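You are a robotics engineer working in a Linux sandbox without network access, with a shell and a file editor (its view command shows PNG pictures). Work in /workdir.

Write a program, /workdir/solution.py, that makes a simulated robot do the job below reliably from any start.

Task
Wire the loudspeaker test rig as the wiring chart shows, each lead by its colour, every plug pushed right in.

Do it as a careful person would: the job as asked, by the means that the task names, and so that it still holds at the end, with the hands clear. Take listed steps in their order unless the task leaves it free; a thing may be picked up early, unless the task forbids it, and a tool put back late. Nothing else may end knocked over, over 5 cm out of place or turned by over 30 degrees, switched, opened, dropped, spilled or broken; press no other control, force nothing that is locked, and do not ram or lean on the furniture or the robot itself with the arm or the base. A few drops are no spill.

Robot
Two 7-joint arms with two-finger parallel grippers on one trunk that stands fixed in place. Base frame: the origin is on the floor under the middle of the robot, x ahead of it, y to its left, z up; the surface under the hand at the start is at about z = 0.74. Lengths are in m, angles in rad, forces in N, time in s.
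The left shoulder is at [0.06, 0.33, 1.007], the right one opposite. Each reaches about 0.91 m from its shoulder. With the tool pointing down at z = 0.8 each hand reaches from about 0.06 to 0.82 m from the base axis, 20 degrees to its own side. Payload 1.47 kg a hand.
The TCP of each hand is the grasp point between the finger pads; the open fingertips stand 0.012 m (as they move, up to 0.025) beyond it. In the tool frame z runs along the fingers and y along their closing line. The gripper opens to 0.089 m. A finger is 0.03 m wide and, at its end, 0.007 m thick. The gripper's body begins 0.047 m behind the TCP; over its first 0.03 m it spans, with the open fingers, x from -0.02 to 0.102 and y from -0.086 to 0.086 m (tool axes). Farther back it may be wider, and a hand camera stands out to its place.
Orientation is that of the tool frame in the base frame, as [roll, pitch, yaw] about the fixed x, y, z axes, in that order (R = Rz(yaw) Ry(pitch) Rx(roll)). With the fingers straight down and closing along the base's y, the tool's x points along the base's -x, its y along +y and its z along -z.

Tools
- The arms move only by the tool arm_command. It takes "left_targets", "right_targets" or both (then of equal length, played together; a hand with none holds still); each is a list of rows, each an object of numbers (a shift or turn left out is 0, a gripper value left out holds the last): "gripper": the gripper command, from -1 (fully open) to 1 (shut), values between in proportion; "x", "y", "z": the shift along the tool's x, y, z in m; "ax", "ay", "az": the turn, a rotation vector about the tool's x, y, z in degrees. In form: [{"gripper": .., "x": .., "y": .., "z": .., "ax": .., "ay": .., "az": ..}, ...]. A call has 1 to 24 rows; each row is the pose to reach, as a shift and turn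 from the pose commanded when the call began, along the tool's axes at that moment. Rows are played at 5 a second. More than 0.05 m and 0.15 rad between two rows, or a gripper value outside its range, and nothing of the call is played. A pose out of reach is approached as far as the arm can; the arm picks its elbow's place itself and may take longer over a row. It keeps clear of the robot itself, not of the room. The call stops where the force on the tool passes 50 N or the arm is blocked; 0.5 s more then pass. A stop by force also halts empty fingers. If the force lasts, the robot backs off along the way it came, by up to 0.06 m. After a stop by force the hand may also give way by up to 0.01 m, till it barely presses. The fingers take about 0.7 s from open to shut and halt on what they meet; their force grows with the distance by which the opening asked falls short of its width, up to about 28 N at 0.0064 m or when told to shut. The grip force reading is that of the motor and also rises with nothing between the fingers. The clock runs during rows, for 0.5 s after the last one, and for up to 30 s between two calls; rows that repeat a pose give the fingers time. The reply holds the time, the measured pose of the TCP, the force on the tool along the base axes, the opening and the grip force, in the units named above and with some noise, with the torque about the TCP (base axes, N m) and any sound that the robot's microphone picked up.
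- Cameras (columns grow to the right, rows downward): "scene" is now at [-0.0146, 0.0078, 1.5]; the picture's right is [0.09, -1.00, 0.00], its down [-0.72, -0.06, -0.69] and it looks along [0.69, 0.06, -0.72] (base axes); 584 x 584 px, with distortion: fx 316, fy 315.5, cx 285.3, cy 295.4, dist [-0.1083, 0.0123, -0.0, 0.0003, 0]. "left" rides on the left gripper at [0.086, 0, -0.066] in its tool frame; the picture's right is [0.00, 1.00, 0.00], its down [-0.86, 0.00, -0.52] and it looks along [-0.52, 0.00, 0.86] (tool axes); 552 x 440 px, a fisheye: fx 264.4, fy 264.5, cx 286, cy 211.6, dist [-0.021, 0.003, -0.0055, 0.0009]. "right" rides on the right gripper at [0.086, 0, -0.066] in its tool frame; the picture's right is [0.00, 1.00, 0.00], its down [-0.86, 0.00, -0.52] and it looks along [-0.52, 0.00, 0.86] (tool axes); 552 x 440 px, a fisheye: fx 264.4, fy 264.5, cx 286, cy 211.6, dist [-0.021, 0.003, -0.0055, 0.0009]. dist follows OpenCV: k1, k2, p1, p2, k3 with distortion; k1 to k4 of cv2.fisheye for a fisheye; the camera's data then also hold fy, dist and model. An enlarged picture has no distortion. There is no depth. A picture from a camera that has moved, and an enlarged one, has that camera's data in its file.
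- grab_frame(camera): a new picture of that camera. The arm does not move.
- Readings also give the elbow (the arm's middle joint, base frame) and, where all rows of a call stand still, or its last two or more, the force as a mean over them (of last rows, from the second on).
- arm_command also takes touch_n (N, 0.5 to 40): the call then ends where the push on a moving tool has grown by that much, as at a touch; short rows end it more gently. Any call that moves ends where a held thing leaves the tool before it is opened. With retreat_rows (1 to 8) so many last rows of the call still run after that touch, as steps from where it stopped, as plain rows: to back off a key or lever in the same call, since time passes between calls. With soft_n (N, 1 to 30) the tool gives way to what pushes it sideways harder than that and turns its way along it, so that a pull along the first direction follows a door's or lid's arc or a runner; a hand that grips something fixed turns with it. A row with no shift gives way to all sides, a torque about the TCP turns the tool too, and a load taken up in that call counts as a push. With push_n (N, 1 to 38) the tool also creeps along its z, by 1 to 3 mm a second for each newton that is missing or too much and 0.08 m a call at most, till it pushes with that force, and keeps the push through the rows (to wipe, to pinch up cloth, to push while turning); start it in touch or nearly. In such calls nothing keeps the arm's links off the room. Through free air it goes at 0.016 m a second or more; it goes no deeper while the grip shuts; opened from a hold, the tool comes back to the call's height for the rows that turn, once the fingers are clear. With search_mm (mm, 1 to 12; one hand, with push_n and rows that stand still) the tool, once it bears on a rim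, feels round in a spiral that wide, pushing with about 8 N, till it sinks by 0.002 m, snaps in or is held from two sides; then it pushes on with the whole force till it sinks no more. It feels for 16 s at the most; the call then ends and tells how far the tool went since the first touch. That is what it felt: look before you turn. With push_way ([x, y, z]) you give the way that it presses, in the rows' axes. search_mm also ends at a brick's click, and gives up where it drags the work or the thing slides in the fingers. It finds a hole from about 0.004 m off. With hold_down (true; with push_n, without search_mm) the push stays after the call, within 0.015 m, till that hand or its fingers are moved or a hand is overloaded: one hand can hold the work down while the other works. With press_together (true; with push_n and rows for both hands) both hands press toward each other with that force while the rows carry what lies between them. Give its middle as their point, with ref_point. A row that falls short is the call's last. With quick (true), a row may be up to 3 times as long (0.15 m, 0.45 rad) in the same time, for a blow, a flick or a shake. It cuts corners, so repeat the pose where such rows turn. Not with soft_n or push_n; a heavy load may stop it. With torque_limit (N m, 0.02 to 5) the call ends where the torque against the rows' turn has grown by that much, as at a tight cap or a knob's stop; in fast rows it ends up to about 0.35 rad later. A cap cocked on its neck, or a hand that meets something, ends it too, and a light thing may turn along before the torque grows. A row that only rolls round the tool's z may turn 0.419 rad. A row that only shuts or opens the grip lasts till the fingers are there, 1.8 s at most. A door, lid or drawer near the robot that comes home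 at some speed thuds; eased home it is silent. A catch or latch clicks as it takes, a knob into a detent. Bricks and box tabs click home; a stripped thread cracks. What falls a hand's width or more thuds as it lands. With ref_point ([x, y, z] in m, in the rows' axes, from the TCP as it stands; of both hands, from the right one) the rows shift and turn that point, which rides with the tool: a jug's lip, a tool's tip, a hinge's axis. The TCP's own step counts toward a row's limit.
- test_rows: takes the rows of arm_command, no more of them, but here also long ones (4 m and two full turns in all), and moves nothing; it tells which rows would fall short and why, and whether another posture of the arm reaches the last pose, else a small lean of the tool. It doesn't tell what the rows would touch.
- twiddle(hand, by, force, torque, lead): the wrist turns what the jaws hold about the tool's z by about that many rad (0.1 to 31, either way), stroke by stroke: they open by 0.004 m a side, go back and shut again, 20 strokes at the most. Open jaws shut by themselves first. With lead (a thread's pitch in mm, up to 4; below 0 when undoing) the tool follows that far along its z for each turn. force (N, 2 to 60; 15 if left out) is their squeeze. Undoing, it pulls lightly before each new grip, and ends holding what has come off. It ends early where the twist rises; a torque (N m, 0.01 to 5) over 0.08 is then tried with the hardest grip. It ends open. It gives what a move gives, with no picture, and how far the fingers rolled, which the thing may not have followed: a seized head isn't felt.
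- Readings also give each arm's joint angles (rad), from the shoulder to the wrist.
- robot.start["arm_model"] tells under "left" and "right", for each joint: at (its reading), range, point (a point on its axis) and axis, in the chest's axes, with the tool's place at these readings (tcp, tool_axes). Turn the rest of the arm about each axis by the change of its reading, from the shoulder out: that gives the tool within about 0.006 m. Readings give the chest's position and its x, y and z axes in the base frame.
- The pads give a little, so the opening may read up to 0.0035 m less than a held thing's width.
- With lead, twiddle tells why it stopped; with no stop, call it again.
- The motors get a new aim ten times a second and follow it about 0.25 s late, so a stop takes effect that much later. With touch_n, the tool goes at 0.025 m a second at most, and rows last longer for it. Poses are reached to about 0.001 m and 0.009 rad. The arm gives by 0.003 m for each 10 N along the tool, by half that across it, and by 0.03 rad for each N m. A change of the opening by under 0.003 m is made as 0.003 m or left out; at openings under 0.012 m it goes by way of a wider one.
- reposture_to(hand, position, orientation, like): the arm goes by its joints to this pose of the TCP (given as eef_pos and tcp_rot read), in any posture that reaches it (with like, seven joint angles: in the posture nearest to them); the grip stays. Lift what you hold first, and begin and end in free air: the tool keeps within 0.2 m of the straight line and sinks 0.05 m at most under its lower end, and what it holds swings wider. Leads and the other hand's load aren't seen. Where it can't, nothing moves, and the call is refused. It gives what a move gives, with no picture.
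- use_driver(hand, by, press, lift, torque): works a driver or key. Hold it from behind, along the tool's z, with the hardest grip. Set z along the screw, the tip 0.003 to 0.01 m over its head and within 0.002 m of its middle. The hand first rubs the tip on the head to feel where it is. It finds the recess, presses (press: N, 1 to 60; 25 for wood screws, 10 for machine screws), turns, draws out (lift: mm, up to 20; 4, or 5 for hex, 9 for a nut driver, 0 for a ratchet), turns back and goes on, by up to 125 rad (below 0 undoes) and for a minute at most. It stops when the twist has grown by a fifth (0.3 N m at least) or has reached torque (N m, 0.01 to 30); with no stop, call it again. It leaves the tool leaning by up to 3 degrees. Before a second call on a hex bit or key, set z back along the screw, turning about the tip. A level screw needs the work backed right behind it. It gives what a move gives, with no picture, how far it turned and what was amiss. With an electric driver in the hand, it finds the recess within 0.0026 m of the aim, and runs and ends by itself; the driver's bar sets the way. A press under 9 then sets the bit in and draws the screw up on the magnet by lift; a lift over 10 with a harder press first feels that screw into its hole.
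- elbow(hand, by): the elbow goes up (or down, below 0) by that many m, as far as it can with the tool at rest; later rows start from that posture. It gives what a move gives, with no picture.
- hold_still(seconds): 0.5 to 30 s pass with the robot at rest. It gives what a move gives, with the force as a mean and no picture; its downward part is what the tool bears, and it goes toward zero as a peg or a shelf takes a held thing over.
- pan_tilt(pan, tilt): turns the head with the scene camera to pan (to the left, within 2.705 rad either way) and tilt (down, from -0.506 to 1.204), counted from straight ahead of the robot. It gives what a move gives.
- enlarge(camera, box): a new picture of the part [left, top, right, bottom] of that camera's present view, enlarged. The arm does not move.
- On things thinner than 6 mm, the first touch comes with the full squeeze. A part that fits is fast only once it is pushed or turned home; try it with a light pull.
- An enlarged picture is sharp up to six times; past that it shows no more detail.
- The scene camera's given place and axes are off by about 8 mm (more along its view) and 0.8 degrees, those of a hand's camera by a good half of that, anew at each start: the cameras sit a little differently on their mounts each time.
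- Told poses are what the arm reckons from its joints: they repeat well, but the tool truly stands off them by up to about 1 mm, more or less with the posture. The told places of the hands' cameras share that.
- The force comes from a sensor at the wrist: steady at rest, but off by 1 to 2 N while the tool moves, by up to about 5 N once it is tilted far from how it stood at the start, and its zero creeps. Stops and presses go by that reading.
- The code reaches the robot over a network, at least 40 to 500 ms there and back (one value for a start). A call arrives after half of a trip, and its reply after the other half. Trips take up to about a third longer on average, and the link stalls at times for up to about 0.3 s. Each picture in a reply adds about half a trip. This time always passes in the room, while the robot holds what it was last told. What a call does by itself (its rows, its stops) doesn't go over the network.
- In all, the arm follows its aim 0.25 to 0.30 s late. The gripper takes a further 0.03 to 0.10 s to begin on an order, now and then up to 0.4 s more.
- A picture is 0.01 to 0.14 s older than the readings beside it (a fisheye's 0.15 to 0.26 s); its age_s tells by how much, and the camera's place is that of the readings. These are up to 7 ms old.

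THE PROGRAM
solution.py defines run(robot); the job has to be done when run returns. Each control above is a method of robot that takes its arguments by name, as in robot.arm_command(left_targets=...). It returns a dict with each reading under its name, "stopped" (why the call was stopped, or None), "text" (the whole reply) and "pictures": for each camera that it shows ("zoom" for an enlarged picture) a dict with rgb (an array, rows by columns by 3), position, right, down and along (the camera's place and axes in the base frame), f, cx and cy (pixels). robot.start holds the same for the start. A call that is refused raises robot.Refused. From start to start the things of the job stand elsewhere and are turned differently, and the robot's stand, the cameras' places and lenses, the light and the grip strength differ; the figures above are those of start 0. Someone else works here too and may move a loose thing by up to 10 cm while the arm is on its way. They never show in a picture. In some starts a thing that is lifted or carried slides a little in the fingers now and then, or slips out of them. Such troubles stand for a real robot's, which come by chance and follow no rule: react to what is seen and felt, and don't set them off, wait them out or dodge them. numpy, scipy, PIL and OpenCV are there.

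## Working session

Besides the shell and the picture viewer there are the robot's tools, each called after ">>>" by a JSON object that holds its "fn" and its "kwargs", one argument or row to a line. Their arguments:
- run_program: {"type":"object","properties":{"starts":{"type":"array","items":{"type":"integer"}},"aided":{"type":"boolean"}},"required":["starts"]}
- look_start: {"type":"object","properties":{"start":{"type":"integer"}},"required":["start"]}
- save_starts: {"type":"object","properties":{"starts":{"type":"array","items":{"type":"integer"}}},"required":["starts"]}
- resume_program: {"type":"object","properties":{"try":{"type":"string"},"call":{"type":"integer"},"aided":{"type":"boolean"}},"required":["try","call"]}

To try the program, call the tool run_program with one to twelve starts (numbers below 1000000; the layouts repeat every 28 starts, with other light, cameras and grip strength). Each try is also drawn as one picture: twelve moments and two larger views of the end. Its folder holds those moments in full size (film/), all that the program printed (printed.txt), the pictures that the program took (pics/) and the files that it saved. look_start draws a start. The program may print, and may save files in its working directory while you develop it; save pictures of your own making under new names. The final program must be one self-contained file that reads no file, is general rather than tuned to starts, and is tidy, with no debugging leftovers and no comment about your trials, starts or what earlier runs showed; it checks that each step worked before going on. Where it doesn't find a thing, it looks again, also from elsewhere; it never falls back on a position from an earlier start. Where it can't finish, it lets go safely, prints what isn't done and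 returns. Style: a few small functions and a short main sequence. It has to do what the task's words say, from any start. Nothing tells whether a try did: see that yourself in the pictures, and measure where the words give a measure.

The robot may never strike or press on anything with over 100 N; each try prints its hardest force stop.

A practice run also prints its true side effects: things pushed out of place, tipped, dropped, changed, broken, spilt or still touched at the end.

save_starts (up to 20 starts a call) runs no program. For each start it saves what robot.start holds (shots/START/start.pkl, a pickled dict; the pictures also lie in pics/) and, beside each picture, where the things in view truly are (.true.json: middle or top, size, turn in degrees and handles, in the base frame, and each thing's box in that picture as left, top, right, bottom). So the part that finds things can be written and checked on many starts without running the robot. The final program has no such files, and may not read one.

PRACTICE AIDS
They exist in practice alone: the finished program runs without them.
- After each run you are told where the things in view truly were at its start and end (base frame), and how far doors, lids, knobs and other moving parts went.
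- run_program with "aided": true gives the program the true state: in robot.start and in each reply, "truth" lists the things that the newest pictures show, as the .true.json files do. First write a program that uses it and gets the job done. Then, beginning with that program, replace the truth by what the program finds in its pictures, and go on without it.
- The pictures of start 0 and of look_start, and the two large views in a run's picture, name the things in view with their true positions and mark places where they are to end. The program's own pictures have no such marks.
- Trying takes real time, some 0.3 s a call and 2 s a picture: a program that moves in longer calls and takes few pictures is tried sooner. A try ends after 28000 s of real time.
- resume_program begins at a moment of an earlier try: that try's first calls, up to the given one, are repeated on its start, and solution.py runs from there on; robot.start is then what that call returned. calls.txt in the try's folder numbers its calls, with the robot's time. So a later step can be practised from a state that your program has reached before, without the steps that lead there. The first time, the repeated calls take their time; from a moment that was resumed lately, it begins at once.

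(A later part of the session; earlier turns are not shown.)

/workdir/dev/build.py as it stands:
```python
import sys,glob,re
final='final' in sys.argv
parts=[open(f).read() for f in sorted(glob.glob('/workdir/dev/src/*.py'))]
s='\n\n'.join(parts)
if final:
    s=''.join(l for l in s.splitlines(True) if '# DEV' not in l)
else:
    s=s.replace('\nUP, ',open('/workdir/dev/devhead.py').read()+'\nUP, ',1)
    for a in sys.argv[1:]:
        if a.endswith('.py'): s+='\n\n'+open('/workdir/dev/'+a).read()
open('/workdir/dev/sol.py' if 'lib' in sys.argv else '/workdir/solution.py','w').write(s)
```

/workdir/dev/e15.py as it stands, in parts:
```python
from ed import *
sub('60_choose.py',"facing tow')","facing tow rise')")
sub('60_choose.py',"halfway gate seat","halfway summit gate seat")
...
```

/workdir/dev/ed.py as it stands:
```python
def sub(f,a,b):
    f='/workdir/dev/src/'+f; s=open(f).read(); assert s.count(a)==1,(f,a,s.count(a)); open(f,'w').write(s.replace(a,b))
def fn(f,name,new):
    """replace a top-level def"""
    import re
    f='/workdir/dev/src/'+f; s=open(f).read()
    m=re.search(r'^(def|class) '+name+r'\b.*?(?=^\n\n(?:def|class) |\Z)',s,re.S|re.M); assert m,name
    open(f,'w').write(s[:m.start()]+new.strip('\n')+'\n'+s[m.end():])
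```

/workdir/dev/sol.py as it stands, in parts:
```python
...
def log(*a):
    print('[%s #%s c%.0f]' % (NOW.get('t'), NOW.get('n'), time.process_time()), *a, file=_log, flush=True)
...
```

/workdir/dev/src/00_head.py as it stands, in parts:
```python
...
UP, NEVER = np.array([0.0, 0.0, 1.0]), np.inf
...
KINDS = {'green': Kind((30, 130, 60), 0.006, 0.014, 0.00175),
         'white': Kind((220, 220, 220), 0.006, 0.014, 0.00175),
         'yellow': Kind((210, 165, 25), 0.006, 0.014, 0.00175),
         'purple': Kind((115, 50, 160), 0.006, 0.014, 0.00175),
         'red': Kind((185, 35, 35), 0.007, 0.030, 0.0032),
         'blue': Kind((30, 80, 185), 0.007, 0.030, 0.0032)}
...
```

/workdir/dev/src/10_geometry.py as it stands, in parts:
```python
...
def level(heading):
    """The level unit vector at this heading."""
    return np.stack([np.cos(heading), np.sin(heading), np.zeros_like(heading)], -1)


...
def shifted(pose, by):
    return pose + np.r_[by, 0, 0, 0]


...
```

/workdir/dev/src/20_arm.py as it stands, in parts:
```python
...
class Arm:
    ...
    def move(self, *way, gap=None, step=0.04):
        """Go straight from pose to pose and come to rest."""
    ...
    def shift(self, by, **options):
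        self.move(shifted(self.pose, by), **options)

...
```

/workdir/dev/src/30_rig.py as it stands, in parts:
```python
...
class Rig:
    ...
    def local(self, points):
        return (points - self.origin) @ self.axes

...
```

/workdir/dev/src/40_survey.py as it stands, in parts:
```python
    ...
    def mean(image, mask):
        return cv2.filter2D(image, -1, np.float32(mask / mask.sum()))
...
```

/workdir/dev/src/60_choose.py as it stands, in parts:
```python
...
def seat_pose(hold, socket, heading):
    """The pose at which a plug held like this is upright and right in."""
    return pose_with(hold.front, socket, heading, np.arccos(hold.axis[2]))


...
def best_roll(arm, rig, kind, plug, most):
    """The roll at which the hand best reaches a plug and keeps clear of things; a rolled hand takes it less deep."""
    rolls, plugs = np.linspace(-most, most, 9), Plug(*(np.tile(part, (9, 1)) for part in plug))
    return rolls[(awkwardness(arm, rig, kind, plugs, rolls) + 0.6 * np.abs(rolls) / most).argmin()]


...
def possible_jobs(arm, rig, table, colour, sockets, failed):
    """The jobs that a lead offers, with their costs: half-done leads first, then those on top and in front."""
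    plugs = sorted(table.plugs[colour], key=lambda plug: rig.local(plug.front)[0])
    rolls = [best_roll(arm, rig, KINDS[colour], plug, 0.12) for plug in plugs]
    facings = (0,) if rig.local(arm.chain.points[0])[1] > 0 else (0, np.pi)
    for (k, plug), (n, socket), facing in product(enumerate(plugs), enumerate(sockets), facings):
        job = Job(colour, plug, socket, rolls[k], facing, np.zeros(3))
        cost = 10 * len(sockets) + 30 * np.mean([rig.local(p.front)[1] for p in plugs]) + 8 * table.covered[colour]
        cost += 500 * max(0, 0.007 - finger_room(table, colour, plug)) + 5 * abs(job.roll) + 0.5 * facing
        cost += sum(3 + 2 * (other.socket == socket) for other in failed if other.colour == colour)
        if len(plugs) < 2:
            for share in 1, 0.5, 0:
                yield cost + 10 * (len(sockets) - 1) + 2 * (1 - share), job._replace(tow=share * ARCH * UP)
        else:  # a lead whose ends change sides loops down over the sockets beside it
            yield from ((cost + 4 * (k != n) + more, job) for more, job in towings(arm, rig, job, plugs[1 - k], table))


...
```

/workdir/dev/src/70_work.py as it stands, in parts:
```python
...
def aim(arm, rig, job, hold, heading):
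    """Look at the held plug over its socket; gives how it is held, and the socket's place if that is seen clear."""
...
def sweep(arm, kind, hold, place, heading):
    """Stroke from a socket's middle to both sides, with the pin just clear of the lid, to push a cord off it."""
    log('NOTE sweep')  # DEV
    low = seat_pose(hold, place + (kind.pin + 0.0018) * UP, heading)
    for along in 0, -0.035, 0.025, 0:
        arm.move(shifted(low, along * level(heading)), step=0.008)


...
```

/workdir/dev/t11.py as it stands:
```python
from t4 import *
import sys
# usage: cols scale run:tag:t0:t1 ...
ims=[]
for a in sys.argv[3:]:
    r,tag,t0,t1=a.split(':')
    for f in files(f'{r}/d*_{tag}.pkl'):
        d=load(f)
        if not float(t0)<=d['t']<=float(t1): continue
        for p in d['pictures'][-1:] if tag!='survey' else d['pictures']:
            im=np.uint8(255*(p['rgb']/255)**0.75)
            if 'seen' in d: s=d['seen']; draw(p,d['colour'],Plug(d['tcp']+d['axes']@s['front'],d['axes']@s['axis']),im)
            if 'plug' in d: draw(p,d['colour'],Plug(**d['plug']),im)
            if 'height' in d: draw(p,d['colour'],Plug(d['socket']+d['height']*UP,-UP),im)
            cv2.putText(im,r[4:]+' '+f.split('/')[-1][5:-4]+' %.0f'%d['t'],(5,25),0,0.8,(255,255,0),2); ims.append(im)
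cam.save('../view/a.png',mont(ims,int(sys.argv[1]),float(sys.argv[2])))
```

```bash
cd /workdir/dev; cat src/70_work*; cat devhead.py
```

```text
# ---------------------------------------------------------------- wiring

def locate(arm, rig, job):
    """Look at a plug closely from two places; gives it as it truly lies."""
    colour, guess = job.colour, job.plug
    way, middle = wiring_way(rig, job, 0, 0), guess.front - guess.axis * BARREL / 2
    pictures, window = [], middle + 0.045 * np.array(list(product((-1, 1), (-1, 1), (0,))))
    for pose in way.aside, way.above:
        arm.move(pose)
        pictures.append(arm.look(window, 0))
    found = [peak for height in (0.007, 0.015, 0.024, 0.036, 0.053) for peak in peaks(
        *spot_plugs(pictures, colour, np.r_[middle[:2], rig.origin[2] - RIG_HEIGHT + height], np.eye(3), (0.06, 0.06)), 0.1)[:1]]
    found = [plug for _, plug in sorted(found, key=lambda peak: -peak[0])[:2]] + [guess]
    score, plug = max((fit_plug(pictures, colour, plug) for plug in found), key=lambda fit: fit[0])
    log('  located', round(score, 2), rig.local(plug.front) * 1000 + [0, 0, 46], 'head', round(np.degrees(heading_of(plug.axis) - rig.heading)), 'dip', round(np.degrees(np.arcsin(-plug.axis[2]))), 'moved', (plug.front - guess.front) * 1000)  # DEV
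    dump('locate', pictures=pictures, colour=colour, plug=plug, guess=guess, origin=rig.origin, heading=rig.heading)  # DEV
    if score < 0.38:
        rig.mistaken.append((colour, guess.front))
        raise Trouble(f'the {colour} plug is not where it seemed to be')
    sight = plug.front - np.mean([picture['position'] for picture in pictures], 0)
    for ground in rig.origin[2] - RIG_HEIGHT, rig.origin[2]:
        height = plug.front[2] - ground - KINDS[colour].radius
        if abs(height) < 0.0035:  # it rests there
            axis = plug.axis if abs(plug.axis[2]) > 0.1 else level(heading_of(plug.axis))
            plug = Plug(plug.front - height * sight / sight[2], axis)
    return plug


def straddle(arm, kind, grasp):
    """Lower the fingers on both sides of a plug, spreading them against what is in the way; tells if they got down."""
    gap = 2 * kind.radius + 0.009
    arm.grip(gap)
    arm.move(shifted(grasp, 0.03 * UP), shifted(grasp, 0.012 * UP), step=0.02)
    for tries in range(3):
        if tries:
            arm.grip(gap + 0.016)
            arm.shift(0.008 * UP)
            arm.grip(gap - 0.002)
        touched = arm.feel((grasp[2] - 0.003 - arm.pose[2]) * UP, 4)
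        log('  down', touched, 'high', round((arm.pose[2] - grasp[2]) * 1000, 1), arm.read('force'))  # DEV
        if arm.pose[2] < grasp[2] + 0.0015 + 0.01 * abs(grasp[5]):
            return True
    return False


def pick(arm, job):
    """Take the job's plug by its barrel; gives how it lies in the tool frame."""
    kind, plug = KINDS[job.colour], job.plug
    if not straddle(arm, kind, grasp_pose(kind, plug, job.roll)):
        raise Hemmed(f'something lay in the way beside the {job.colour} plug')
    arm.grip(0)
    log('  gripped', arm.read('finger_gap'), arm.read('finger_force'), arm.read('force'))  # DEV
    if not holding(arm, kind):
        raise Trouble(f'the fingers did not close on the {job.colour} plug')
    return Plug((plug.front - arm.pose[:3]) @ arm.axes * [1, 0, 1], unit(plug.axis @ arm.axes * [1, 0, 1]))


def pull_clear(arm, rig, job, shift):
    """Take a plug as well as it can be taken and lay it down by so much aside; tells whether the arm had a way."""
    kind, options = KINDS[job.colour], []
    over = np.r_[(job.plug.front[:2] + rig.home[:2]) / 2, rig.home[2]]
    over = np.r_[over, heading_of(over - arm.chain.points[0]), 0, 0]
    for roll, along, way_round, tilt in product(np.arange(-0.3, 0.31, 0.1), (0.012, 0), (1, -1), (0, -0.2, 0.2)):
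        middle, axis = job.plug.front + (along - BARREL / 2) * job.plug.axis, way_round * job.plug.axis
        grasp = grasp_pose(kind, Plug(middle + axis * BARREL / 2, unit(axis + tilt * UP)), roll)
        way = [over] + [shifted(grasp, by) for by in (0.06 * UP, 0 * UP, shift + 0.02 * UP, shift + 0.08 * UP)]
        options.append((way, 4 * abs(roll) + 3 * abs(tilt) - 20 * along))
    ways, costs = zip(*options)
    try:
        _, above, grasp, _, _ = ways[set_out(arm, rig, ways, np.array(costs), leeway=1.3)]
    except Trouble:
        return False
    with suppress(Trouble):
        arm.move(above)
        straddle(arm, kind, grasp)
        arm.grip(0)
        log('  pull clear', arm.side, arm.read('finger_gap'), (shift @ rig.axes * 1000).round(), grasp[4:].round(2))  # DEV
        if arm.read('finger_gap') > 0.008:
            arm.move(shifted(arm.pose, 0.02 * UP), shifted(arm.pose, shift + 0.02 * UP), step=0.015)
            arm.feel(-0.022 * UP, 4)
    arm.grip(2 * kind.radius + 0.009)
    return True


def make_room(arm, rig, table, jobs):
    """Pull the first of these jobs' plugs that the arm can get at to a better place."""
    go_home(arm, rig)
    for job in {id(job.plug): job for job in jobs}.values():
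        if pull_clear(arm, rig, job, better_place(arm, rig, table, job)):
            return


def holding(arm, kind):
    return -0.003 < arm.read('finger_gap') - 2 * kind.radius < 0.0015


def put_back(arm, kind, way):
    """Lay the held plug down where it was taken, by the way it came."""
    if 0.003 < arm.read('finger_gap') < 0.017 and np.linalg.norm((arm.pose - way.grasp)[:3]) > 0.01:
        back = np.array([way.gate, way.halfway, way.towed, way.lifted])
        back = back[np.linalg.norm(wrap(back - arm.pose) * [1, 1, 1, 0.1, 0.1, 0.1], axis=1).argmin():]
        with suppress(Trouble):
            arm.shift(UP * max(0, back[0, 2] - arm.pose[2]), step=0.01)
            arm.move(*back, shifted(way.grasp, 0.025 * UP), step=0.03)
        arm.feel((way.grasp[2] - arm.pose[2]) * UP, 4)
    arm.grip(2 * kind.radius + 0.009)


def aim(arm, rig, job, hold, heading):
    """Look at the held plug over its socket; gives how it is held, and the socket's place if that is seen clear."""
    kind, place = KINDS[job.colour], rig.sockets[job.socket]
    arm.move(shifted(seat_pose(hold, place, heading), (kind.pin + 0.022) * UP), step=0.02)
    picture = arm.look([arm.at(hold.front - 0.04 * hold.axis), place], 16)
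    score, seen = fit_held(arm, picture, job.colour, hold)
    ring = find_socket(picture, place, 0.002, 0.0075, 0.0002)
    log('  aim', round(score, 2), (seen.front * 1000).round(1), 'lean', round(np.degrees(np.arcsin(seen.axis[2])), 1), 'moved', ((seen.front - hold.front) * 1000).round(1), 'ring', round(float(NOW['ring']), 2), None if ring is None else ((ring - place) * 1000).round(1)[:2], arm.read('finger_gap'))  # DEV
    dump('aim', pictures=[picture], colour=job.colour, hold=hold, seen=seen, tcp=arm.pose[:3], axes=arm.axes, socket=place, ring=ring)  # DEV
    if score < 0.55 or not holding(arm, kind):
        raise Trouble(f'the {job.colour} plug has slipped in the fingers')
    return seen, None if crossed(picture, place) else ring


def sweep(arm, kind, hold, place, heading):
    """Stroke from a socket's middle to both sides, with the pin just clear of the lid, to push a cord off it."""
    log('NOTE sweep')  # DEV
    low = seat_pose(hold, place + (kind.pin + 0.0018) * UP, heading)
    for along in 0, -0.035, 0.025, 0:
        arm.move(shifted(low, along * level(heading)), step=0.008)


def approach(arm, kind, hold, place, heading):
    """Lead the pin to the hole along the line of sight, on which its place is least sure; gives the force at rest."""
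    tip = hold.front + (kind.pin - 0.6 * kind.pin_radius) * hold.axis
    pose = pose_with(tip, place, heading, np.arccos(hold.axis[2]))
    sight = tool_axes(pose) @ unit(tip - CAMERA_AT)
    arm.move(shifted(pose, -0.009 * sight), step=0.01)
    rest = arm.read('force')
    for along in np.arange(-0.004, 0.0061, 0.002):
        arm.nudge(place + along * sight - arm.at(tip))
        log('   sight', round(along * 1000), ((arm.at(tip) - place - along * sight) * 1000).round(1), (arm.read('force') - rest).round(1))  # DEV
        if np.linalg.norm(arm.read('force') - rest) > 1.2:
            break
    return rest


def press(arm, rest, lowest, most):
    """Push down in steps, giving way sideways, and ease off; gives the height and the force that were reached."""
    asked = arm.pose[:3]
    for _ in range(20):
        force = arm.read('force') - rest
        if arm.pose[2] < lowest or force[2] > most:
            break
        step = force * [0.0005, 0.0005, 0] - np.clip((most - force[2]) / 4000, 0.003, 0.005) * UP
        asked = asked + step
        if arm.nudge(step):
            asked = arm.pose[:3]
            break
        NOW['snap'] |= 'snap' in str(arm.reading.get('heard'))  # DEV
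        log('   press', round((arm.pose[2] - lowest) * 1000, 1), (arm.read('force') - rest).round(1), arm.reading.get('heard'))  # DEV
    NOW['force'] = force.round(1)  # DEV
    height = arm.pose[2]
    log('   lead', ((arm.pose[:3] - asked) * 1000).round(1))  # DEV
    arm.nudge(0.9 * (arm.pose[:3] - asked))
    log('   eased', (arm.read('force') - rest).round(1))  # DEV
    for _ in range(3):
        if np.linalg.norm(arm.read('force') - rest) > 7:
            arm.nudge(0.0003 * (arm.read('force') - rest))
            log('   eased', (arm.read('force') - rest).round(1))  # DEV
    return height, force[2]


def insert(arm, rig, job, hold, heading):
    """Push the held plug into its socket as far as it goes easily and let go; gives the place of its front."""
    kind = KINDS[job.colour]
    for _ in range(3):
        hold, place = aim(arm, rig, job, hold, heading)
        if place is None:
            sweep(arm, kind, hold, rig.sockets[job.socket], heading)
            hold, place = aim(arm, rig, job, hold, heading)
            place = rig.sockets[job.socket] if place is None else place
        rest = approach(arm, kind, hold, place, heading)
        seated, touched = seat_pose(hold, place, heading)[2], arm.pose[2]
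        NOW['snap'] = False  # DEV
        reached, _ = press(arm, rest, seated + 0.002, 11)
        proud = reached - seated
        log('  enter touch', round((seated + kind.pin - touched) * 1000, 1), 'depth', round((kind.pin - proud) * 1000, 1), NOW['snap'], NOW['force'])  # DEV
        if not holding(arm, kind) or kind.pin - proud + touched - reached > 0.0065:
            arm.grip(CLEAR_GAP)
            return place + max(proud, 0) * UP
        dump('rim', pictures=[arm.look([arm.at(hold.front - 0.04 * hold.axis), place], 16)], colour=job.colour, hold=hold, seen=hold, tcp=arm.pose[:3], axes=arm.axes, socket=place, ring=place)  # DEV
        arm.shift(0.015 * UP, step=0.005)
    raise Trouble(f'the {job.colour} plug did not enter its socket')


def push_home(arm, rig, job, front, heading, most):
    """Take a standing plug by its relief and push firmly on the barrel's end; gives how proud it then stands."""
    kind = KINDS[job.colour]
    hold = nominal_hold(kind)
    hold = Plug(hold.front + (BARREL - 0.003) * hold.axis - [0, 0, 0.0065], hold.axis)
    for lift in np.arange(0.003, kind.pin + 0.005, 0.006):
        pose = seat_pose(hold, front + lift * UP, heading)
        arm.move(pose, gap=CLEAR_GAP, step=0.015)
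        if np.linalg.norm((arm.pose - pose)[:3]) > 0.001:
            arm.move(pose)
        rest = arm.read('force')
        arm.grip(0)
        log('   relief', round(lift * 1000), arm.read('finger_gap'), (arm.read('force') - rest).round(1))  # DEV
        if arm.read('finger_gap') < 0.0095:
            break
        arm.grip(CLEAR_GAP)
    seated, gap = seat_pose(hold, np.r_[front[:2], rig.origin[2]], heading)[2], arm.read('finger_gap')
    NOW['snap'] = False  # DEV
    reached, force = press(arm, rest, seated - 0.007, most) if gap > 0.0045 else (seated, 0)
    log('  shoulder', NOW['snap'], gap, round((reached - seated) * 1000, 1), NOW['force'] * bool(force))  # DEV
    arm.grip(CLEAR_GAP)
    return reached - seated if force > 20 else None


def make_fast(arm, rig, job, front, way):
    """Push a plug home until it both feels and looks right in; tells whether it does, or None if it is gone."""
    place = np.r_[front[:2], rig.origin[2]]
    for most in 32, 34, 38, 38:
        felt = push_home(arm, rig, job, front, way.seat[3], most)
        arm.move(way.away, step=0.02)
        picture = arm.look([place, place + 0.05 * UP], 16)
        if felt is None and find_socket(picture, place, 0.002, 0.0075, 0.0002) is not None:
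            return None
        seen = standing(picture, job.colour, place)
        log('  truth', [round(t['centre'][2] * 1000 - (798 if KINDS[job.colour].pin < 0.02 else 790), 1) for t in NOW['truth'] or [] if t['name'].startswith(job.colour + ' plug') and np.linalg.norm((t['centre'] - front)[:2]) < 0.015])  # DEV
        if felt is not None and felt < 0.002 and seen < 0.0015:
            return True
        front = place + (max(seen, 0) - 0.002) * UP
    return False


def plug_in(arm, rig, job):
    """Take the job's plug to its socket and push it home."""
    kind, job = KINDS[job.colour], job._replace(plug=locate(arm, rig, job))
    ways, costs = wiring_ways(rig, job)
    way = ways[set_out(arm, rig, [way[2:] for way in ways], costs, reluctance=3, leeway=1.7)]
    log('  way heading', round(np.degrees(way.seat[3] - rig.home[3])), 'bend', round(way.halfway[3] - way.seat[3], 1))  # DEV
    try:
        hold = pick(arm, job)
        arm.move(way.lifted, way.towed, way.halfway, way.gate, step=0.03)
        front = insert(arm, rig, job, hold, way.seat[3])
    except Trouble as trouble:
        log('NOTE', trouble, arm.read('finger_gap'))  # DEV
        put_back(arm, kind, way)
        raise
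    fast = make_fast(arm, rig, job, front, way)
    if fast is not None:
        rig.filled[job.socket] = fast
    arm.move(way.risen, way.end)
    if not fast:
        raise Trouble(f'the {job.colour} plug is not right in its socket')


def wire(arm, rig, wiring):
    """Plug in one plug after the other, until all are in or too much has gone wrong."""
    failed, troubles = [], 0
    while len(rig.filled) < len(SOCKET_U) and troubles < 12:
        empty, jobs = {colour: sorted(set(pair) - set(rig.filled)) for colour, pair in wiring.items()}, []
        try:
            table = look_round(arm, rig, {colour: sockets for colour, sockets in empty.items() if sockets})
            offers = [offer for colour in table.plugs
                      for offer in possible_jobs(arm, rig, table, colour, empty[colour], failed)]
            costs, jobs = zip(*sorted(offers, key=lambda offer: offer[0]))
            jobs = [job := choose(arm, rig, jobs, costs)]
            log('>>', job.colour, (rig.local(job.plug.front) * 1000).round()[:2], 'socket', job.socket, 'REV' * bool(job.facing), 'roll%.2f' % job.roll if job.roll else '', 'tow', (job.tow @ rig.axes * 1000).round(), 'trail', NOW.get('trail', {}).get(id(job.tow)) if len(empty[job.colour]) > 1 else '')  # DEV
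            plug_in(arm, rig, job)
        except Trouble as trouble:
            log('TROUBLE', trouble)  # DEV
            failed, troubles = failed + list(jobs[:1]), troubles + 1
            if isinstance(trouble, Hemmed):
                make_room(arm, rig, table, jobs)
        go_home(arm, rig)


def run(robot):
    robot = Spy(robot)  # DEV
    NOW['near'] = lambda arm: nearness(arm, rig, arm.read('joint angles')[None]).max().round(1)  # DEV
    left, right, done = Arm(robot, 'left'), Arm(robot, 'right'), {}
    try:
        rig = find_rig(robot)
        arm, idle = (right, left) if rig.heading < -0.4 else (left, right)
        done = rig.filled
        park(idle, rig)
        go_home(arm, rig)
        calibrate(arm, rig)
        wiring = read_chart(arm, rig)
        log(wiring, 'STATE', arm.side, arm.mount_error.tolist(), arm.cast.tolist(), rig.origin.tolist(), rig.heading, rig.chart[0].tolist())  # DEV
        wire(arm, rig, wiring)
    except Trouble as trouble:
        print(f'Stopped: {trouble}.')
        log('TROUBLE', trouble)  # DEV
    missing = [str(socket + 1) for socket in range(len(SOCKET_U)) if not done.get(socket)]
    print(f'Not done: no plug is right in at socket {", ".join(missing)}.' if missing else 'All plugs are in.')
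    log('END', sorted(k for k in rig.filled if rig.filled[k]))  # DEV
    for u in 0.12, 0.33:  # DEV
        with suppress(Trouble):  # DEV
            set_out(arm, rig, [[rig.home, rig.pose(u, 0.17, 0.14, 0, 0.9)]]); arm.move(rig.pose(u, 0.17, 0.14, 0, 0.9))  # DEV
            dump('end', pictures=[arm.look(rig.at([[u - 0.15, 0, 0], [u + 0.15, 0, 0.12]]), 0)]); arm.move(rig.home)  # DEV

import pickle, time, os
np.set_printoptions(precision=4, suppress=True, linewidth=200)
_log = open('log.txt', 'w') if __name__ != 'sol' else None
_dump = []
NOW = {}
def log(*a):
    print('[%s #%s c%.0f]' % (NOW.get('t'), NOW.get('n'), time.process_time()), *a, file=_log, flush=True)
def dump(tag, **kw):
    if _log is None: return
    def slim(v):
        if isinstance(v, dict): return {k: (cv2.imencode('.png', x)[1] if k == 'rgb' else slim(x)) for k, x in v.items() if k not in ('maps',)}
        if isinstance(v, list): return [slim(x) for x in v]
        if hasattr(v, '_asdict'): return dict(v._asdict())
        return v
    _dump.append(1)
    pickle.dump(slim(dict(kw, t=NOW.get('t'), truth=NOW.get('truth'))), open('d%03d_%s.pkl' % (len(_dump), tag), 'wb'))
class Spy:
    def __init__(s, robot): s._r = robot; NOW['n'] = 0
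    def __getattr__(s, name):
        f = getattr(s._r, name)
        if name in ('start', 'Refused'): return f
        def call(**kw):
            NOW['n'] += 1
            r = f(**kw)
            NOW['t'] = r.get('time_s', NOW.get('t')); NOW['truth'] = r.get('truth')
            odd = {k: v for k, v in r.items() if v is not None and not k.startswith(('left_', 'right_', 'chest', 'head', 'time', 'text', 'truth', 'pictures', 'taken', 'left joints', 'right joints', 'hardest', 'stops so far'))}
            odd = {k: str(v)[:90] for k, v in odd.items() if 'as was asked' not in str(v) and k != 'heard' or k == 'heard' and v != 'snap'}
            if odd and name not in ('enlarge', 'grab_frame'): log('   !', name, odd)
            return r
        return call
```

```bash
cd /workdir/dev; ls ../runs | tail -20; ls ../runs/042_start95; cat ../runs/042_start95/log.txt | grep -v "   move\|   sight" | head -60; python3 t11.py 5 0.55 042_start95:aim:0:700 042_start95:seat:0:700
```

```text
025_start95
026_start90
027_start92
028_start95
029_start98
030_start100
031_start91
032_start95
033_start95
035_start77
036_start84
037_start84
038_start56
039_start95
040_start95
041_start77
042_start95
043_start77
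044_start84
045_start84
calls.txt
d001_survey.pkl
d002_locate.pkl
d003_aim.pkl
d004_aim.pkl
d005_seat.pkl
d006_seat.pkl
d007_seat.pkl
d008_seat.pkl
d009_survey.pkl
d010_locate.pkl
d011_aim.pkl
d012_seat.pkl
d013_end.pkl
d014_end.pkl
film
film.png
log.txt
pics
printed.txt
solution.py
[None #0 c0]   plan 0.0 0 of 1  {}
[None #3 c1]   found purple 0.95 [ 21. 267.] -180
[None #3 c1]   found purple 0.92 [433. 267.] 0
[None #3 c1]   found blue 0.99 [404. 215.] 101
[None #3 c2]   jobs [(16.6, 'b', 404, 10, 0.03, ''), (17.6, 'b', 404, 10, 0.03, ''), (18.6, 'b', 404, 10, 0.03, ''), (28.0, 'p', 21, 4, 0.0, ''), (28.1, 'p', 21, 4, 0.0, ''), (28.1, 'p', 21, 4, 0.0, ''), (28.3, 'p', 433, 6, 0.06, ''), (28.4, 'p', 433, 6, 0.06, ''), (28.4, 'p', 433, 6, 0.06, ''), (32.3, 'p', 21, 6, 0.0, ''), (32.3, 'p', 21, 6, 0.0, ''), (32.3, 'p', 21, 6, 0.0, '')]
[None #3 c3]   plan 18.24 25 of 96  {25: 0.4}
[None #3 c3] >> blue [404. 215.] socket 10  roll0.03 tow [ 0.  0. 50.] trail 
[625.3 #7 c4]   located 0.7 [405.2937 213.2738   5.6122] head 101 dip -1 moved [ 1.0302 -1.4536 -2.3878]
[625.3 #7 c4]   plan 0.67 9 of 16  {25: 0.4}
[625.3 #7 c4]   way heading 15 bend 0.3
[631.2 #10 c4]   down True high -0.3 [-0.5  0.   0.4]
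[632.2 #11 c4]   gripped 0.0139 28.1 [-0.2  0.2  0.1]
[638.1 #14 c4]   aim 0.79 [-18.9  -0.3  25.3] lean 11.9 moved [-0.3 -0.3 -0.4] ring 0.32 None 0.0139
[638.1 #14 c4] NOTE sweep
[647.2 #20 c5]   aim 0.79 [-17.7  -0.5  25. ] lean 12.0 moved [ 1.2 -0.2 -0.2] ring 0.54 None 0.0139
[654.7 #26 c5]    press 21.1 [ 0.2  0.4 -0.1] None
[655.7 #27 c5]    press 18.7 [-0.2  0.3  1.3] None
[656.7 #28 c5]    press 17.8 [-1.6  0.8  4.2] None
[657.8 #29 c5]    press 16.5 [-0.7  0.5  6.3] None
[658.8 #30 c5]    press 12.8 [0.8 0.2 5.1] None
[659.8 #31 c5]    press 10.8 [-1.3  0.5  7. ] None
[660.9 #32 c5]    press 10.2 [-1.7  1.2  9.4] None
[661.9 #33 c5]    press 10.1 [-1.5  0.4 11.8] None
[661.9 #33 c5]    lead [ 1.9 -2.5 10.4]
[662.9 #34 c5]    eased [0.5 1.2 2.5]
[662.9 #34 c5]   enter touch 4.3 depth 17.9 False [-1.5  0.4 11.8]
[666.2 #37 c5]    relief 3 0.0067 [0.  0.  0.2]
[667.2 #38 c5]    press 22.1 [-3.4  1.2  5.9] None
[668.3 #39 c5]    press 22.0 [-1.9  0.1 10.6] None
[669.3 #40 c5]    press 21.5 [-2.5  0.7 15.5] None
[670.5 #41 c5]    press 20.6 [-0.7  0.4 18.4] None
[671.5 #42 c5]    press 20.1 [-2.3  0.7 21.9] None
[672.5 #43 c5]    press 13.1 [ 0.7  0.1 17.8] None
[673.6 #44 c5]    press 13.0 [-0.3  0.  20.7] None
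[674.6 #45 c5]    press 11.6 [ 0.4  0.4 22.4] None
[675.6 #46 c5]    press 11.5 [-2.9  1.2 26.6] None
[676.7 #47 c5]    press 11.3 [ 0.6  0.7 27.5] None
[677.7 #48 c5]    press 8.8 [-0.5 -0.2 28.8] None
[678.8 #49 c5]    press 7.9 [-2.3  0.5 31.7] None
[679.8 #50 c5]    press 7.8 [-0.4  0.1 34.4] None
[679.8 #50 c5]    lead [ 6.9 -2.8 32.7]
[680.8 #51 c5]    eased [-1.2 -0.5  5.7]
[680.8 #51 c5]   shoulder False 0.0067 0.8 [-0.4  0.1 34.4]
[683.7 #54 c5]   standing blue 3.2 0.79
[683.7 #54 c5]   truth [4.0]
[686.8 #56 c5]    relief 3 0.0072 [-0.8 -0.2  2.3]
[687.8 #57 c5]    press 11.5 [-4.6  1.6  8.9] None
[688.9 #58 c5]    press 11.4 [-0.3  0.4 12.9] None
[689.9 #59 c5]    press 11.3 [-2.7  1.2 17.7] None
[690.9 #60 c5]    press 9.4 [-1.2  0.6 20.3] None
[692.0 #61 c5]    press 9.4 [-1.6  0.1 23.4] None
[693.0 #62 c5]    press 9.3 [-1.9  0.9 26.4] None
[694.0 #63 c5]    press 9.0 [-2.2  0.2 29.2] None
[695.0 #64 c5]    press 8.3 [-0.4 -0.3 31.6] None
[696.1 #65 c5]    press 8.1 [ 0.1 -0.1 34. ] None
[697.1 #66 c5]    press 8.0 [-1.8  1.  37.8] None
[697.1 #66 c5]    lead [ 7.2 -1.4 33.9]
[698.2 #67 c5]    eased [-1.7 -0.1  7. ]
[699.2 #68 c5]    eased [-0.7 -0.3  5.3]
[699.2 #68 c5]   shoulder False 0.0072 1.0 [-1.8  1.  37.8]
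```

View /workdir/dev/view/a.png

```text
The path /workdir/dev/view/a.png does not exist. Please provide a valid path.
```

```bash
cd /workdir/dev; cat t11.py; cat mont.py; ls -la /workdir/view | head
```

```text
from t4 import *
import sys
# usage: cols scale run:tag:t0:t1 ...
ims=[]
for a in sys.argv[3:]:
    r,tag,t0,t1=a.split(':')
    for f in files(f'{r}/d*_{tag}.pkl'):
        d=load(f)
        if not float(t0)<=d['t']<=float(t1): continue
        for p in d['pictures'][-1:] if tag!='survey' else d['pictures']:
            im=np.uint8(255*(p['rgb']/255)**0.75)
            if 'seen' in d: s=d['seen']; draw(p,d['colour'],Plug(d['tcp']+d['axes']@s['front'],d['axes']@s['axis']),im)
            if 'plug' in d: draw(p,d['colour'],Plug(**d['plug']),im)
            if 'height' in d: draw(p,d['colour'],Plug(d['socket']+d['height']*UP,-UP),im)
            cv2.putText(im,r[4:]+' '+f.split('/')[-1][5:-4]+' %.0f'%d['t'],(5,25),0,0.8,(255,255,0),2); ims.append(im)
cam.save('../view/a.png',mont(ims,int(sys.argv[1]),float(sys.argv[2])))
import sys, cv2, numpy as np
def mont(ims, cols, scale=1):
    h=max(i.shape[0] for i in ims); w=max(i.shape[1] for i in ims)
    rows=(len(ims)+cols-1)//cols
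    out=np.zeros((rows*h,cols*w,3),np.uint8)
    for k,i in enumerate(ims):
        out[k//cols*h:k//cols*h+i.shape[0],k%cols*w:k%cols*w+i.shape[1]]=i
    if scale!=1: out=cv2.resize(out,None,fx=scale,fy=scale,interpolation=cv2.INTER_AREA if scale<1 else cv2.INTER_CUBIC)
    return out
if __name__=='__main__':
    out,cols,scale=sys.argv[1],int(sys.argv[2]),float(sys.argv[3])
    cv2.imwrite(out,mont([cv2.imread(f) for f in sys.argv[4:]],cols,scale))
total 1756
drwxr-xr-x 2 agent agent    4096 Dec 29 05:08 .
drwxr-xr-x 8 agent agent    4096 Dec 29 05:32 ..
-rw-r--r-- 1 agent agent  423835 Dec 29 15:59 a.png
-rw-r--r-- 1 agent agent 1362073 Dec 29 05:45 b.png
```

View /workdir/view/a.png

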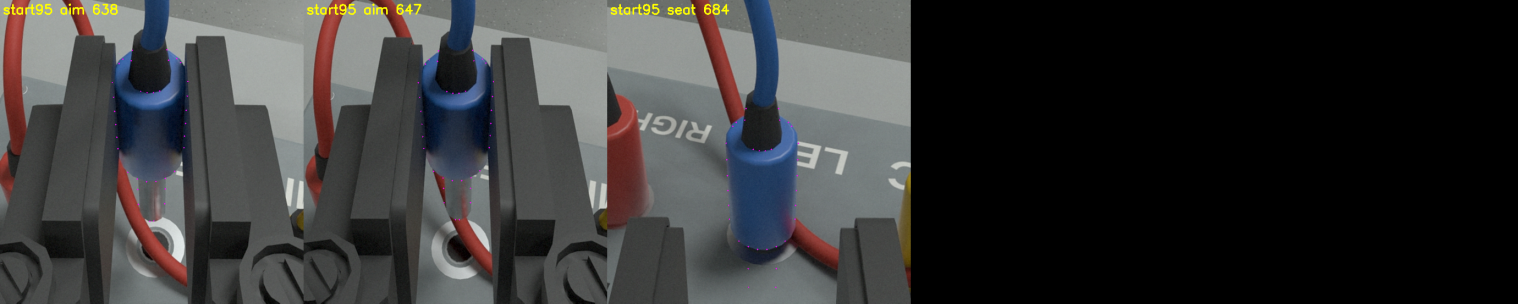

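```bash
cd /workdir/dev; diff -r old/v23 src | head -60; cat mkres.py; cat ed.py; cat t19.py
```

```text
diff -r old/v23/70_work.py src/70_work.py
124c124
<     """Stroke to and fro across a socket, with the pin just clear of the lid, to push a cord off it."""
---
>     """Stroke from a socket's middle to both sides, with the pin just clear of the lid, to push a cord off it."""
126,132c126,128
<     low = seat_pose(hold, place + (kind.pin + 0.0015) * UP, heading)
<     for stroke in (0.012, -0.03), (-0.006, 0.02):
<         start, end = (shifted(low, along * level(heading)) for along in stroke)
<         arm.move(shifted(start, 0.02 * UP))
<         arm.move(start, step=0.01)
<         arm.move(end, step=0.008)
<         arm.shift(0.02 * UP)
---
>     low = seat_pose(hold, place + (kind.pin + 0.0018) * UP, heading)
>     for along in 0, -0.035, 0.025, 0:
>         arm.move(shifted(low, along * level(heading)), step=0.008)
# python3 mkres.py run:call ... [n=jobs] [extra.py]  -> solution.py that resumes
import sys,re,pickle,numpy as np,subprocess,cam
S={}; n=1; extra=[]
for a in sys.argv[1:]:
    if a.startswith('n='): n=int(a[2:]); continue
    if a.endswith('.py'): extra.append(a); continue
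    r,call=a.split(':'); L=open(f'../runs/{r}/log.txt').read(); k=int(r.split('start')[1])
    st=pickle.load(open(f'../shots/{k}/start.pkl','rb'))
    m=re.search(r'(\{.*\}) STATE (\S+) (\[.*?\]) (\[.*?\]) (\[.*?\]) (\S+) (\[.*?\])',L)
    filled=[];job=None
    for l in L.splitlines():
        c=re.match(r'\[\S+ #(\d+) ',l)
        if not c or int(c[1])>int(call): continue
        j=re.search(r'>> .*socket (\d+)',l)
        if j: job=int(j[1])
        if ' standing ' in l: filled.append(job)
    t=[float(l.split()[1]) for l in open(f'../runs/{r}/calls.txt') if l.split()[0]==call][0]
    tl=lambda v:{k:tl(x) for k,x in v.items()} if isinstance(v,dict) else np.asarray(v).tolist()
    lens={k:tl(v) for k,v in st['pictures'][m[2]].items() if k in('f','fy','cx','cy','dist','model')}
    S[t]=dict(wiring=eval(m[1]),side=m[2],err=eval(m[3]),cast=eval(m[4]),origin=eval(m[5]),heading=float(m[6]),chart=eval(m[7]),filled=filled,lens=lens,model={m[2]:tl(st['arm_model'][m[2]])},chest=[tl(st['chest position']),tl(st['chest axes'])])
open('res.py','w').write('STATES = '+repr(S)+f'\nNJOBS = {n}\n'+'''
def resumed(robot):
    s = STATES[min(STATES, key=lambda t: abs(t - robot.start['time_s']))]
    start = dict(robot.start, arm_model=s['model'], pictures={s['side']: dict(s['lens'], rgb=np.zeros((440, 552, 3)))})
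    start['chest position'], start['chest axes'] = s['chest']
    robot = Spy(robot); robot.start = start
    rig = Rig(s['origin'], s['heading']); rig.chart = np.array(s['chart']), 0.45; rig.filled = dict.fromkeys(s['filled'], True)
    arm = Arm(robot, s['side']); arm.mount_error, arm.cast = np.array(s['err']), np.array(s['cast'])
    NOW['near'] = lambda arm: nearness(arm, rig, arm.read('joint angles')[None]).max().round(1)
    return robot, arm, rig, s
class Enough(Exception): pass
def run(robot):
    global plug_in
    robot, arm, rig, s = resumed(robot); count = []; plain = plug_in
    def plug_in(*a):
        plain(*a); count.append(1)
        if len(count) >= NJOBS: raise Enough
    go_home(arm, rig)
    with suppress(Enough): wire(arm, rig, s['wiring'])
    log('END', sorted(k for k in rig.filled if rig.filled[k]))
    for u in 0.12, 0.33:
        with suppress(Trouble):
            set_out(arm, rig, [[rig.home, rig.pose(u, 0.17, 0.14, 0, 0.9)]]); arm.move(rig.pose(u, 0.17, 0.14, 0, 0.9))
            dump('end', pictures=[arm.look(rig.at([[u - 0.15, 0, 0], [u + 0.15, 0, 0.12]]), 0)]); arm.move(rig.home)
''')
subprocess.run(['python3','build.py','res.py']+extra)
def sub(f,a,b):
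    f='/workdir/dev/src/'+f; s=open(f).read(); assert s.count(a)==1,(f,a,s.count(a)); open(f,'w').write(s.replace(a,b))
def fn(f,name,new):
    """replace a top-level def"""
    import re
    f='/workdir/dev/src/'+f; s=open(f).read()
    m=re.search(r'^(def|class) '+name+r'\b.*?(?=^\n\n(?:def|class) |\Z)',s,re.S|re.M); assert m,name
    open(f,'w').write(s[:m.start()]+new.strip('\n')+'\n'+s[m.end():])
# offline: all layouts from the truth
from t_plan import *
import sol,sys,json,glob
V='-v' in sys.argv; NOW['near']=lambda a:0
sol.log=(lambda *a:print(*a) if 'jobs' in a[0] else None) if V else (lambda *a:None)
W={'green':[1,5],'white':[0,2],'yellow':[3,9],'purple':[4,6],'red':[8,11],'blue':[7,10]}
ORG=pickle.load(open('org.pkl','rb'))
class T2(Table):
    def __init__(s,rig,plugs):
        s.rig,s.plugs=rig,plugs; s.leads={}; s.covered={c:False for c in plugs}
        for c,P in plugs.items():
            im=np.zeros(s.SIZE[::-1],np.uint8)
            for p in P: s.draw(im,p,KINDS[c].pin,-.045,1,11)
            if len(P)==2: cv2.line(im,*s.cell(np.array([p.front-.04*p.axis for p in P])).tolist(),1,10)
            s.leads[c]=im>0
        s.room={c:s.room_round(c) for c in plugs}
def setup(n):
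    P={}
    for f in glob.glob(f'../shots/{n}/pics/*.true.json'):
        d=json.load(open(f)); d=d if isinstance(d,list) else d.get('things',d)
        for t in d:
            if 'lead' in t['name']:
                e=np.unique(np.array(t['corners']),axis=0); a=unit((e[0]-e[1])*[1,1,0]); P[t['name'].split()[0]]=[Plug(e[0]+.038*a,a),Plug(e[1]-.038*a,-a)]
    rig=Rig(ORG[n],np.radians(-45) if n in(0,18) else 0.); rig.chart=np.array([0.0,0.30,-0.046]),0.45
    f=Fake(n); arm=Arm(f,'right' if n in(0,18) else 'left'); go_home(arm,rig)
    return P,rig,arm
def after_locate(arm,rig,job):
    w=wiring_way(rig,job,0,0); arm.move(w.aside); arm.move(w.above)
    ways,costs=wiring_ways(rig,job)
    way=ways[set_out(arm,rig,[w[2:] for w in ways],costs,reluctance=3,leeway=1.7)]
    arm.move(*way[3:]); return way
if __name__=='__main__':
  for n in eval(sys.argv[1]):
    P,rig,arm=setup(n); out=[]; t=time.time()
    while P:
        tb=T2(rig,P); jobs=sorted((j for c in P for j in possible_jobs(arm,rig,tb,c,W[c],[])),key=lambda j:j[0])
        try: job=choose(arm,rig,[j for c,j in jobs],[c for c,j in jobs])
        except Trouble as e: out.append('NONE '+str([(c,(rig.local(p.front)*1000).round()[:2].tolist()) for c in P for p in P[c]])); break
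        w=NOW['cost'][1].max(); s='%s%d'%(job.colour[0],job.socket)+'R'*bool(job.facing)+('r%.2f'%job.roll if job.roll else '')+('(%.1f)'%w if w>.7 else '')
        try: after_locate(arm,rig,job)
        except Trouble as e: s+='!!'+str(e)[-12:]
        go_home(arm,rig)
        rig.filled[job.socket]=True; rest=[p for p in P[job.colour] if p is not job.plug]
        if rest:
            tr=NOW['trail'][id(job.tow)]/1000; pl=rig.at([*tr,-.04]); P[job.colour]=[Plug(pl,unit((pl-rig.sockets[job.socket])*[1,1,0]))]; s+='>%d,%d'%tuple(tr*1000)
        else: del P[job.colour]
        out.append(s)
    print(n,' '.join(out),'%.0fs'%(time.time()-t),flush=True)
```

```bash
cd /workdir/dev; for r in 040_start95 041_start77 043_start77 044_start84 045_start84; do echo $r; grep -h "  aim\|NOTE\|truth\|>>" ../runs/$r/log.txt | cut -c1-170; done; python3 t11.py 6 0.5 041_start77:aim:0:2000 043_start77:aim:0:2000 044_start84:aim:0:2000 045_start84:aim:0:2000 040_start95:aim:0:2000
```

```text
040_start95
041_start77
043_start77
[None #3 c3] >> blue [428. 213.] socket 10  roll0.06 tow [ 0.  0. 50.] trail 
[698.5 #15 c4]   aim 0.78 [-17.6  -1.   26. ] lean 12.3 moved [ 0.9 -1.  -0.5] ring 0.41 None 0.014
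[698.5 #15 c4] NOTE sweep
[708.5 #21 c5]   aim 0.8 [-18.2  -1.   26.1] lean 12.1 moved [-0.6 -0.   0.1] ring 0.51 None 0.014
[747.2 #54 c5]   truth [0.0]
044_start84
[None #3 c9] >> yellow [ 21. 207.] socket 3   tow [-80.  40.  80.] trail [309. 211.]
[359.8 #15 c10]   aim 0.78 [-19.4  -0.8  26.7] lean 13.3 moved [-1.3 -0.8  0.4] ring 0.46 None 0.012
[359.8 #15 c10] NOTE sweep
[369.1 #21 c11]   aim 0.82 [-20.   -0.9  24.1] lean 5.7 moved [-0.6 -0.1 -2.6] ring 0.58 [-0.2  0.2] 0.012
[392.8 #43 c11]   truth [3.0]
[405.1 #54 c11]   truth [3.0]
[417.3 #65 c11]   truth [0.0]
045_start84
[None #3 c2] >> purple [381. 211.] socket 6  roll0.12 tow [  0.   0. 100.] trail 
[825.1 #16 c4]   aim 0.78 [-17.8  -1.5  28.8] lean 12.4 moved [-0.3 -1.5 -0.1] ring 0.55 None 0.012
[825.1 #16 c4] NOTE sweep
[834.6 #22 c5]   aim 0.76 [-17.2  -1.2  28.6] lean 12.3 moved [ 0.6  0.3 -0.2] ring 0.44 None 0.012
[862.5 #48 c5]   truth []
```

View /workdir/view/a.png

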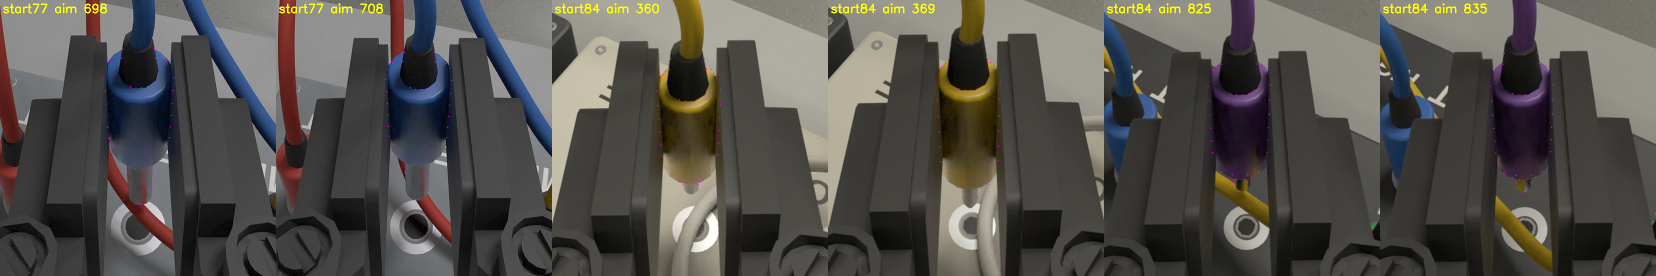

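```bash
cd /workdir/dev; nproc; cat > e18.py <<'EOF'
from ed import *
sub('60_choose.py',"cost = 10 * len(sockets) + 30 * np.mean([rig.local(p.front)[1] for p in plugs]) + 8 * table.covered[colour]",
"cost = 8 * table.covered[colour] + (len(sockets) - 1) * (10 + 100 * np.mean(rig.local(fronts)[:, 1]))")
sub('60_choose.py',"    rolls = [best_roll(arm, rig, KINDS[colour], plug, 0.12) for plug in plugs]\n",
"    fronts = np.reshape([plug.front for plug in plugs], (-1, 3))\n    rolls = [best_roll(arm, rig, KINDS[colour], plug, 0.12) for plug in plugs]\n")
fn('70_work.py','sweep','''
def aim_clear(arm, rig, job, hold, heading):
    """Aim; while a cord lies over the socket, stroke it aside with the pin just clear of the lid and aim again."""
    hold, place = aim(arm, rig, job, hold, heading)
    for stroke in (0, -0.035, 0.025, 0), (0.012, -0.03), (-0.012, 0.025):
        if place is None:
            log('NOTE sweep')  # DEV
            low = seat_pose(hold, rig.sockets[job.socket] + (KINDS[job.colour].pin + 0.0018) * UP, heading)
            arm.move(shifted(low, stroke[0] * level(heading) + 0.02 * UP))
            for along in stroke:
                arm.move(shifted(low, along * level(heading)), step=0.008)
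            arm.shift(0.02 * UP)
            hold, place = aim(arm, rig, job, hold, heading)
    return hold, rig.sockets[job.socket] if place is None else place
''')
sub('70_work.py','''        hold, place = aim(arm, rig, job, hold, heading)
        if place is None:
            sweep(arm, kind, hold, rig.sockets[job.socket], heading)
            hold, place = aim(arm, rig, job, hold, heading)
            place = rig.sockets[job.socket] if place is None else place
''','''        hold, place = aim_clear(arm, rig, job, hold, heading)
''')
EOF
cp -r src old/v24; python3 e18.py; python3 build.py lib; export OMP_NUM_THREADS=1; (python3 t19.py 'range(0,28,4)' > o1.txt 2>&1 &  python3 t19.py 'range(1,28,4)' > o2.txt 2>&1 & python3 t19.py 'range(2,28,4)' > o3.txt 2>&1 & python3 t19.py 'range(3,28,4)' > o4.txt 2>&1; wait); cat o1.txt o2.txt o3.txt o4.txt | sort -n | sed 's/>[-0-9]*,[-0-9]*//g; s/r-\?0\.[0-9]*//g'
```

```text
2
0 g1 w0 r8 y3 g5R w0R b7(0.9) r11 y9R b7(0.9) NONE [('purple', [-40.0, 318.0]), ('purple', [372.0, 270.0])] 102s
1 g5 w0 r8 y3 g5 w2 b10 p4 b7 r8 y3 p4 62s
2 w0 g1 r8 y3 g5 w2 b7 y9 r8 p6 p4 b7 64s
3 g1 w0 r8 y3 g5 b7 w2 y9 p4 r8 p6 b7 62s
4 g1 w0 r8 y3 g5 b7 w2 y9 p4 r8 p6 b7 66s
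5 g1 w0 r8 y3 g5 b7 w2 p4 r8 y9 b7 p6 61s
6 g1 w0 r8 y3 w2 g5 b7 y9 r8 p4 p6 b7 63s
7 w0 g1 r8 y3 b7 g5 w2 p4 r8 y9 p6 b7 60s
8 g1 w2 r11 b10 y3 b7 g5 r8 p6 y3 p4 NONE [('white', [72.0, 147.0])] 60s
9 w0 g1 r8 y3 g5 b7 w2 p4 r8 y9 b7 p6 63s
10 g1 w0 r8 y3 g5 b7 w2 y3 p4 r8 p4 b7 66s
11 w0 g1 r8 y3 g1 w2 b7 p4 r8 b7 y9 p6 63s
12 w0 g1 r8 y3 g5 w2 b7 y3 p4 r8 p4 b7 67s
13 g1 w0 r8 y3 g5 w2 p4 b7 y9 r8 p6 b7 64s
14 g5 w2 g5 r8 y3 b7 r8 y9 p4 p6 b7 NONE [('white', [81.0, 139.0])] 61s
15 w0 g1 r8 y3 g1 b7 y9 p4 r8 w2 p4 b7 60s
16 g5 w0 r8 y3 g5 b7 w2 y9 p4 r8 p6 b7 66s
17 g5 w0 r8 y3 g5 b7 w2 y9 p4 r8 p6 b7 65s
18 g1 w0 r8 y3 g5R b7 w0(0.9) y3 p4 r8 b7 p4 95s
19 g1 w0 r8 y3 g5 w2 b7 p4 y9 r8 b7 p6 66s
20 w0 g5 r8 y3 b7 w2 y9 r8 p4 p6 b7 NONE [('green', [249.0, 146.0])] 62s
21 g5 w0 r8 y3 g5 w2 b7 r8 y9 p4 p4 b7 67s
22 w0 g5 r8 y3 w2 b7 p4 y3 r8 p6 b7 NONE [('green', [163.0, 125.0])] 65s
23 g1 r8 w2 y3 b7 y9 p4 g5 w2 r8 p6 b7 62s
24 w0 g1 r8 y9 g5 b7 r8 p4 y3 w2 p6 b7 37s
25 g1 w0 r8 y3 g5 b7 w2 y9 p4 r8 p6 b7 63s
26 w0 g1 r8 y3 g5 b7 w2 y9 p4 r8 p6 b7 46s
27 g1 w0 r8 y3 g5 w2 b7 p4 r8 y9 b7 p6 67s
```

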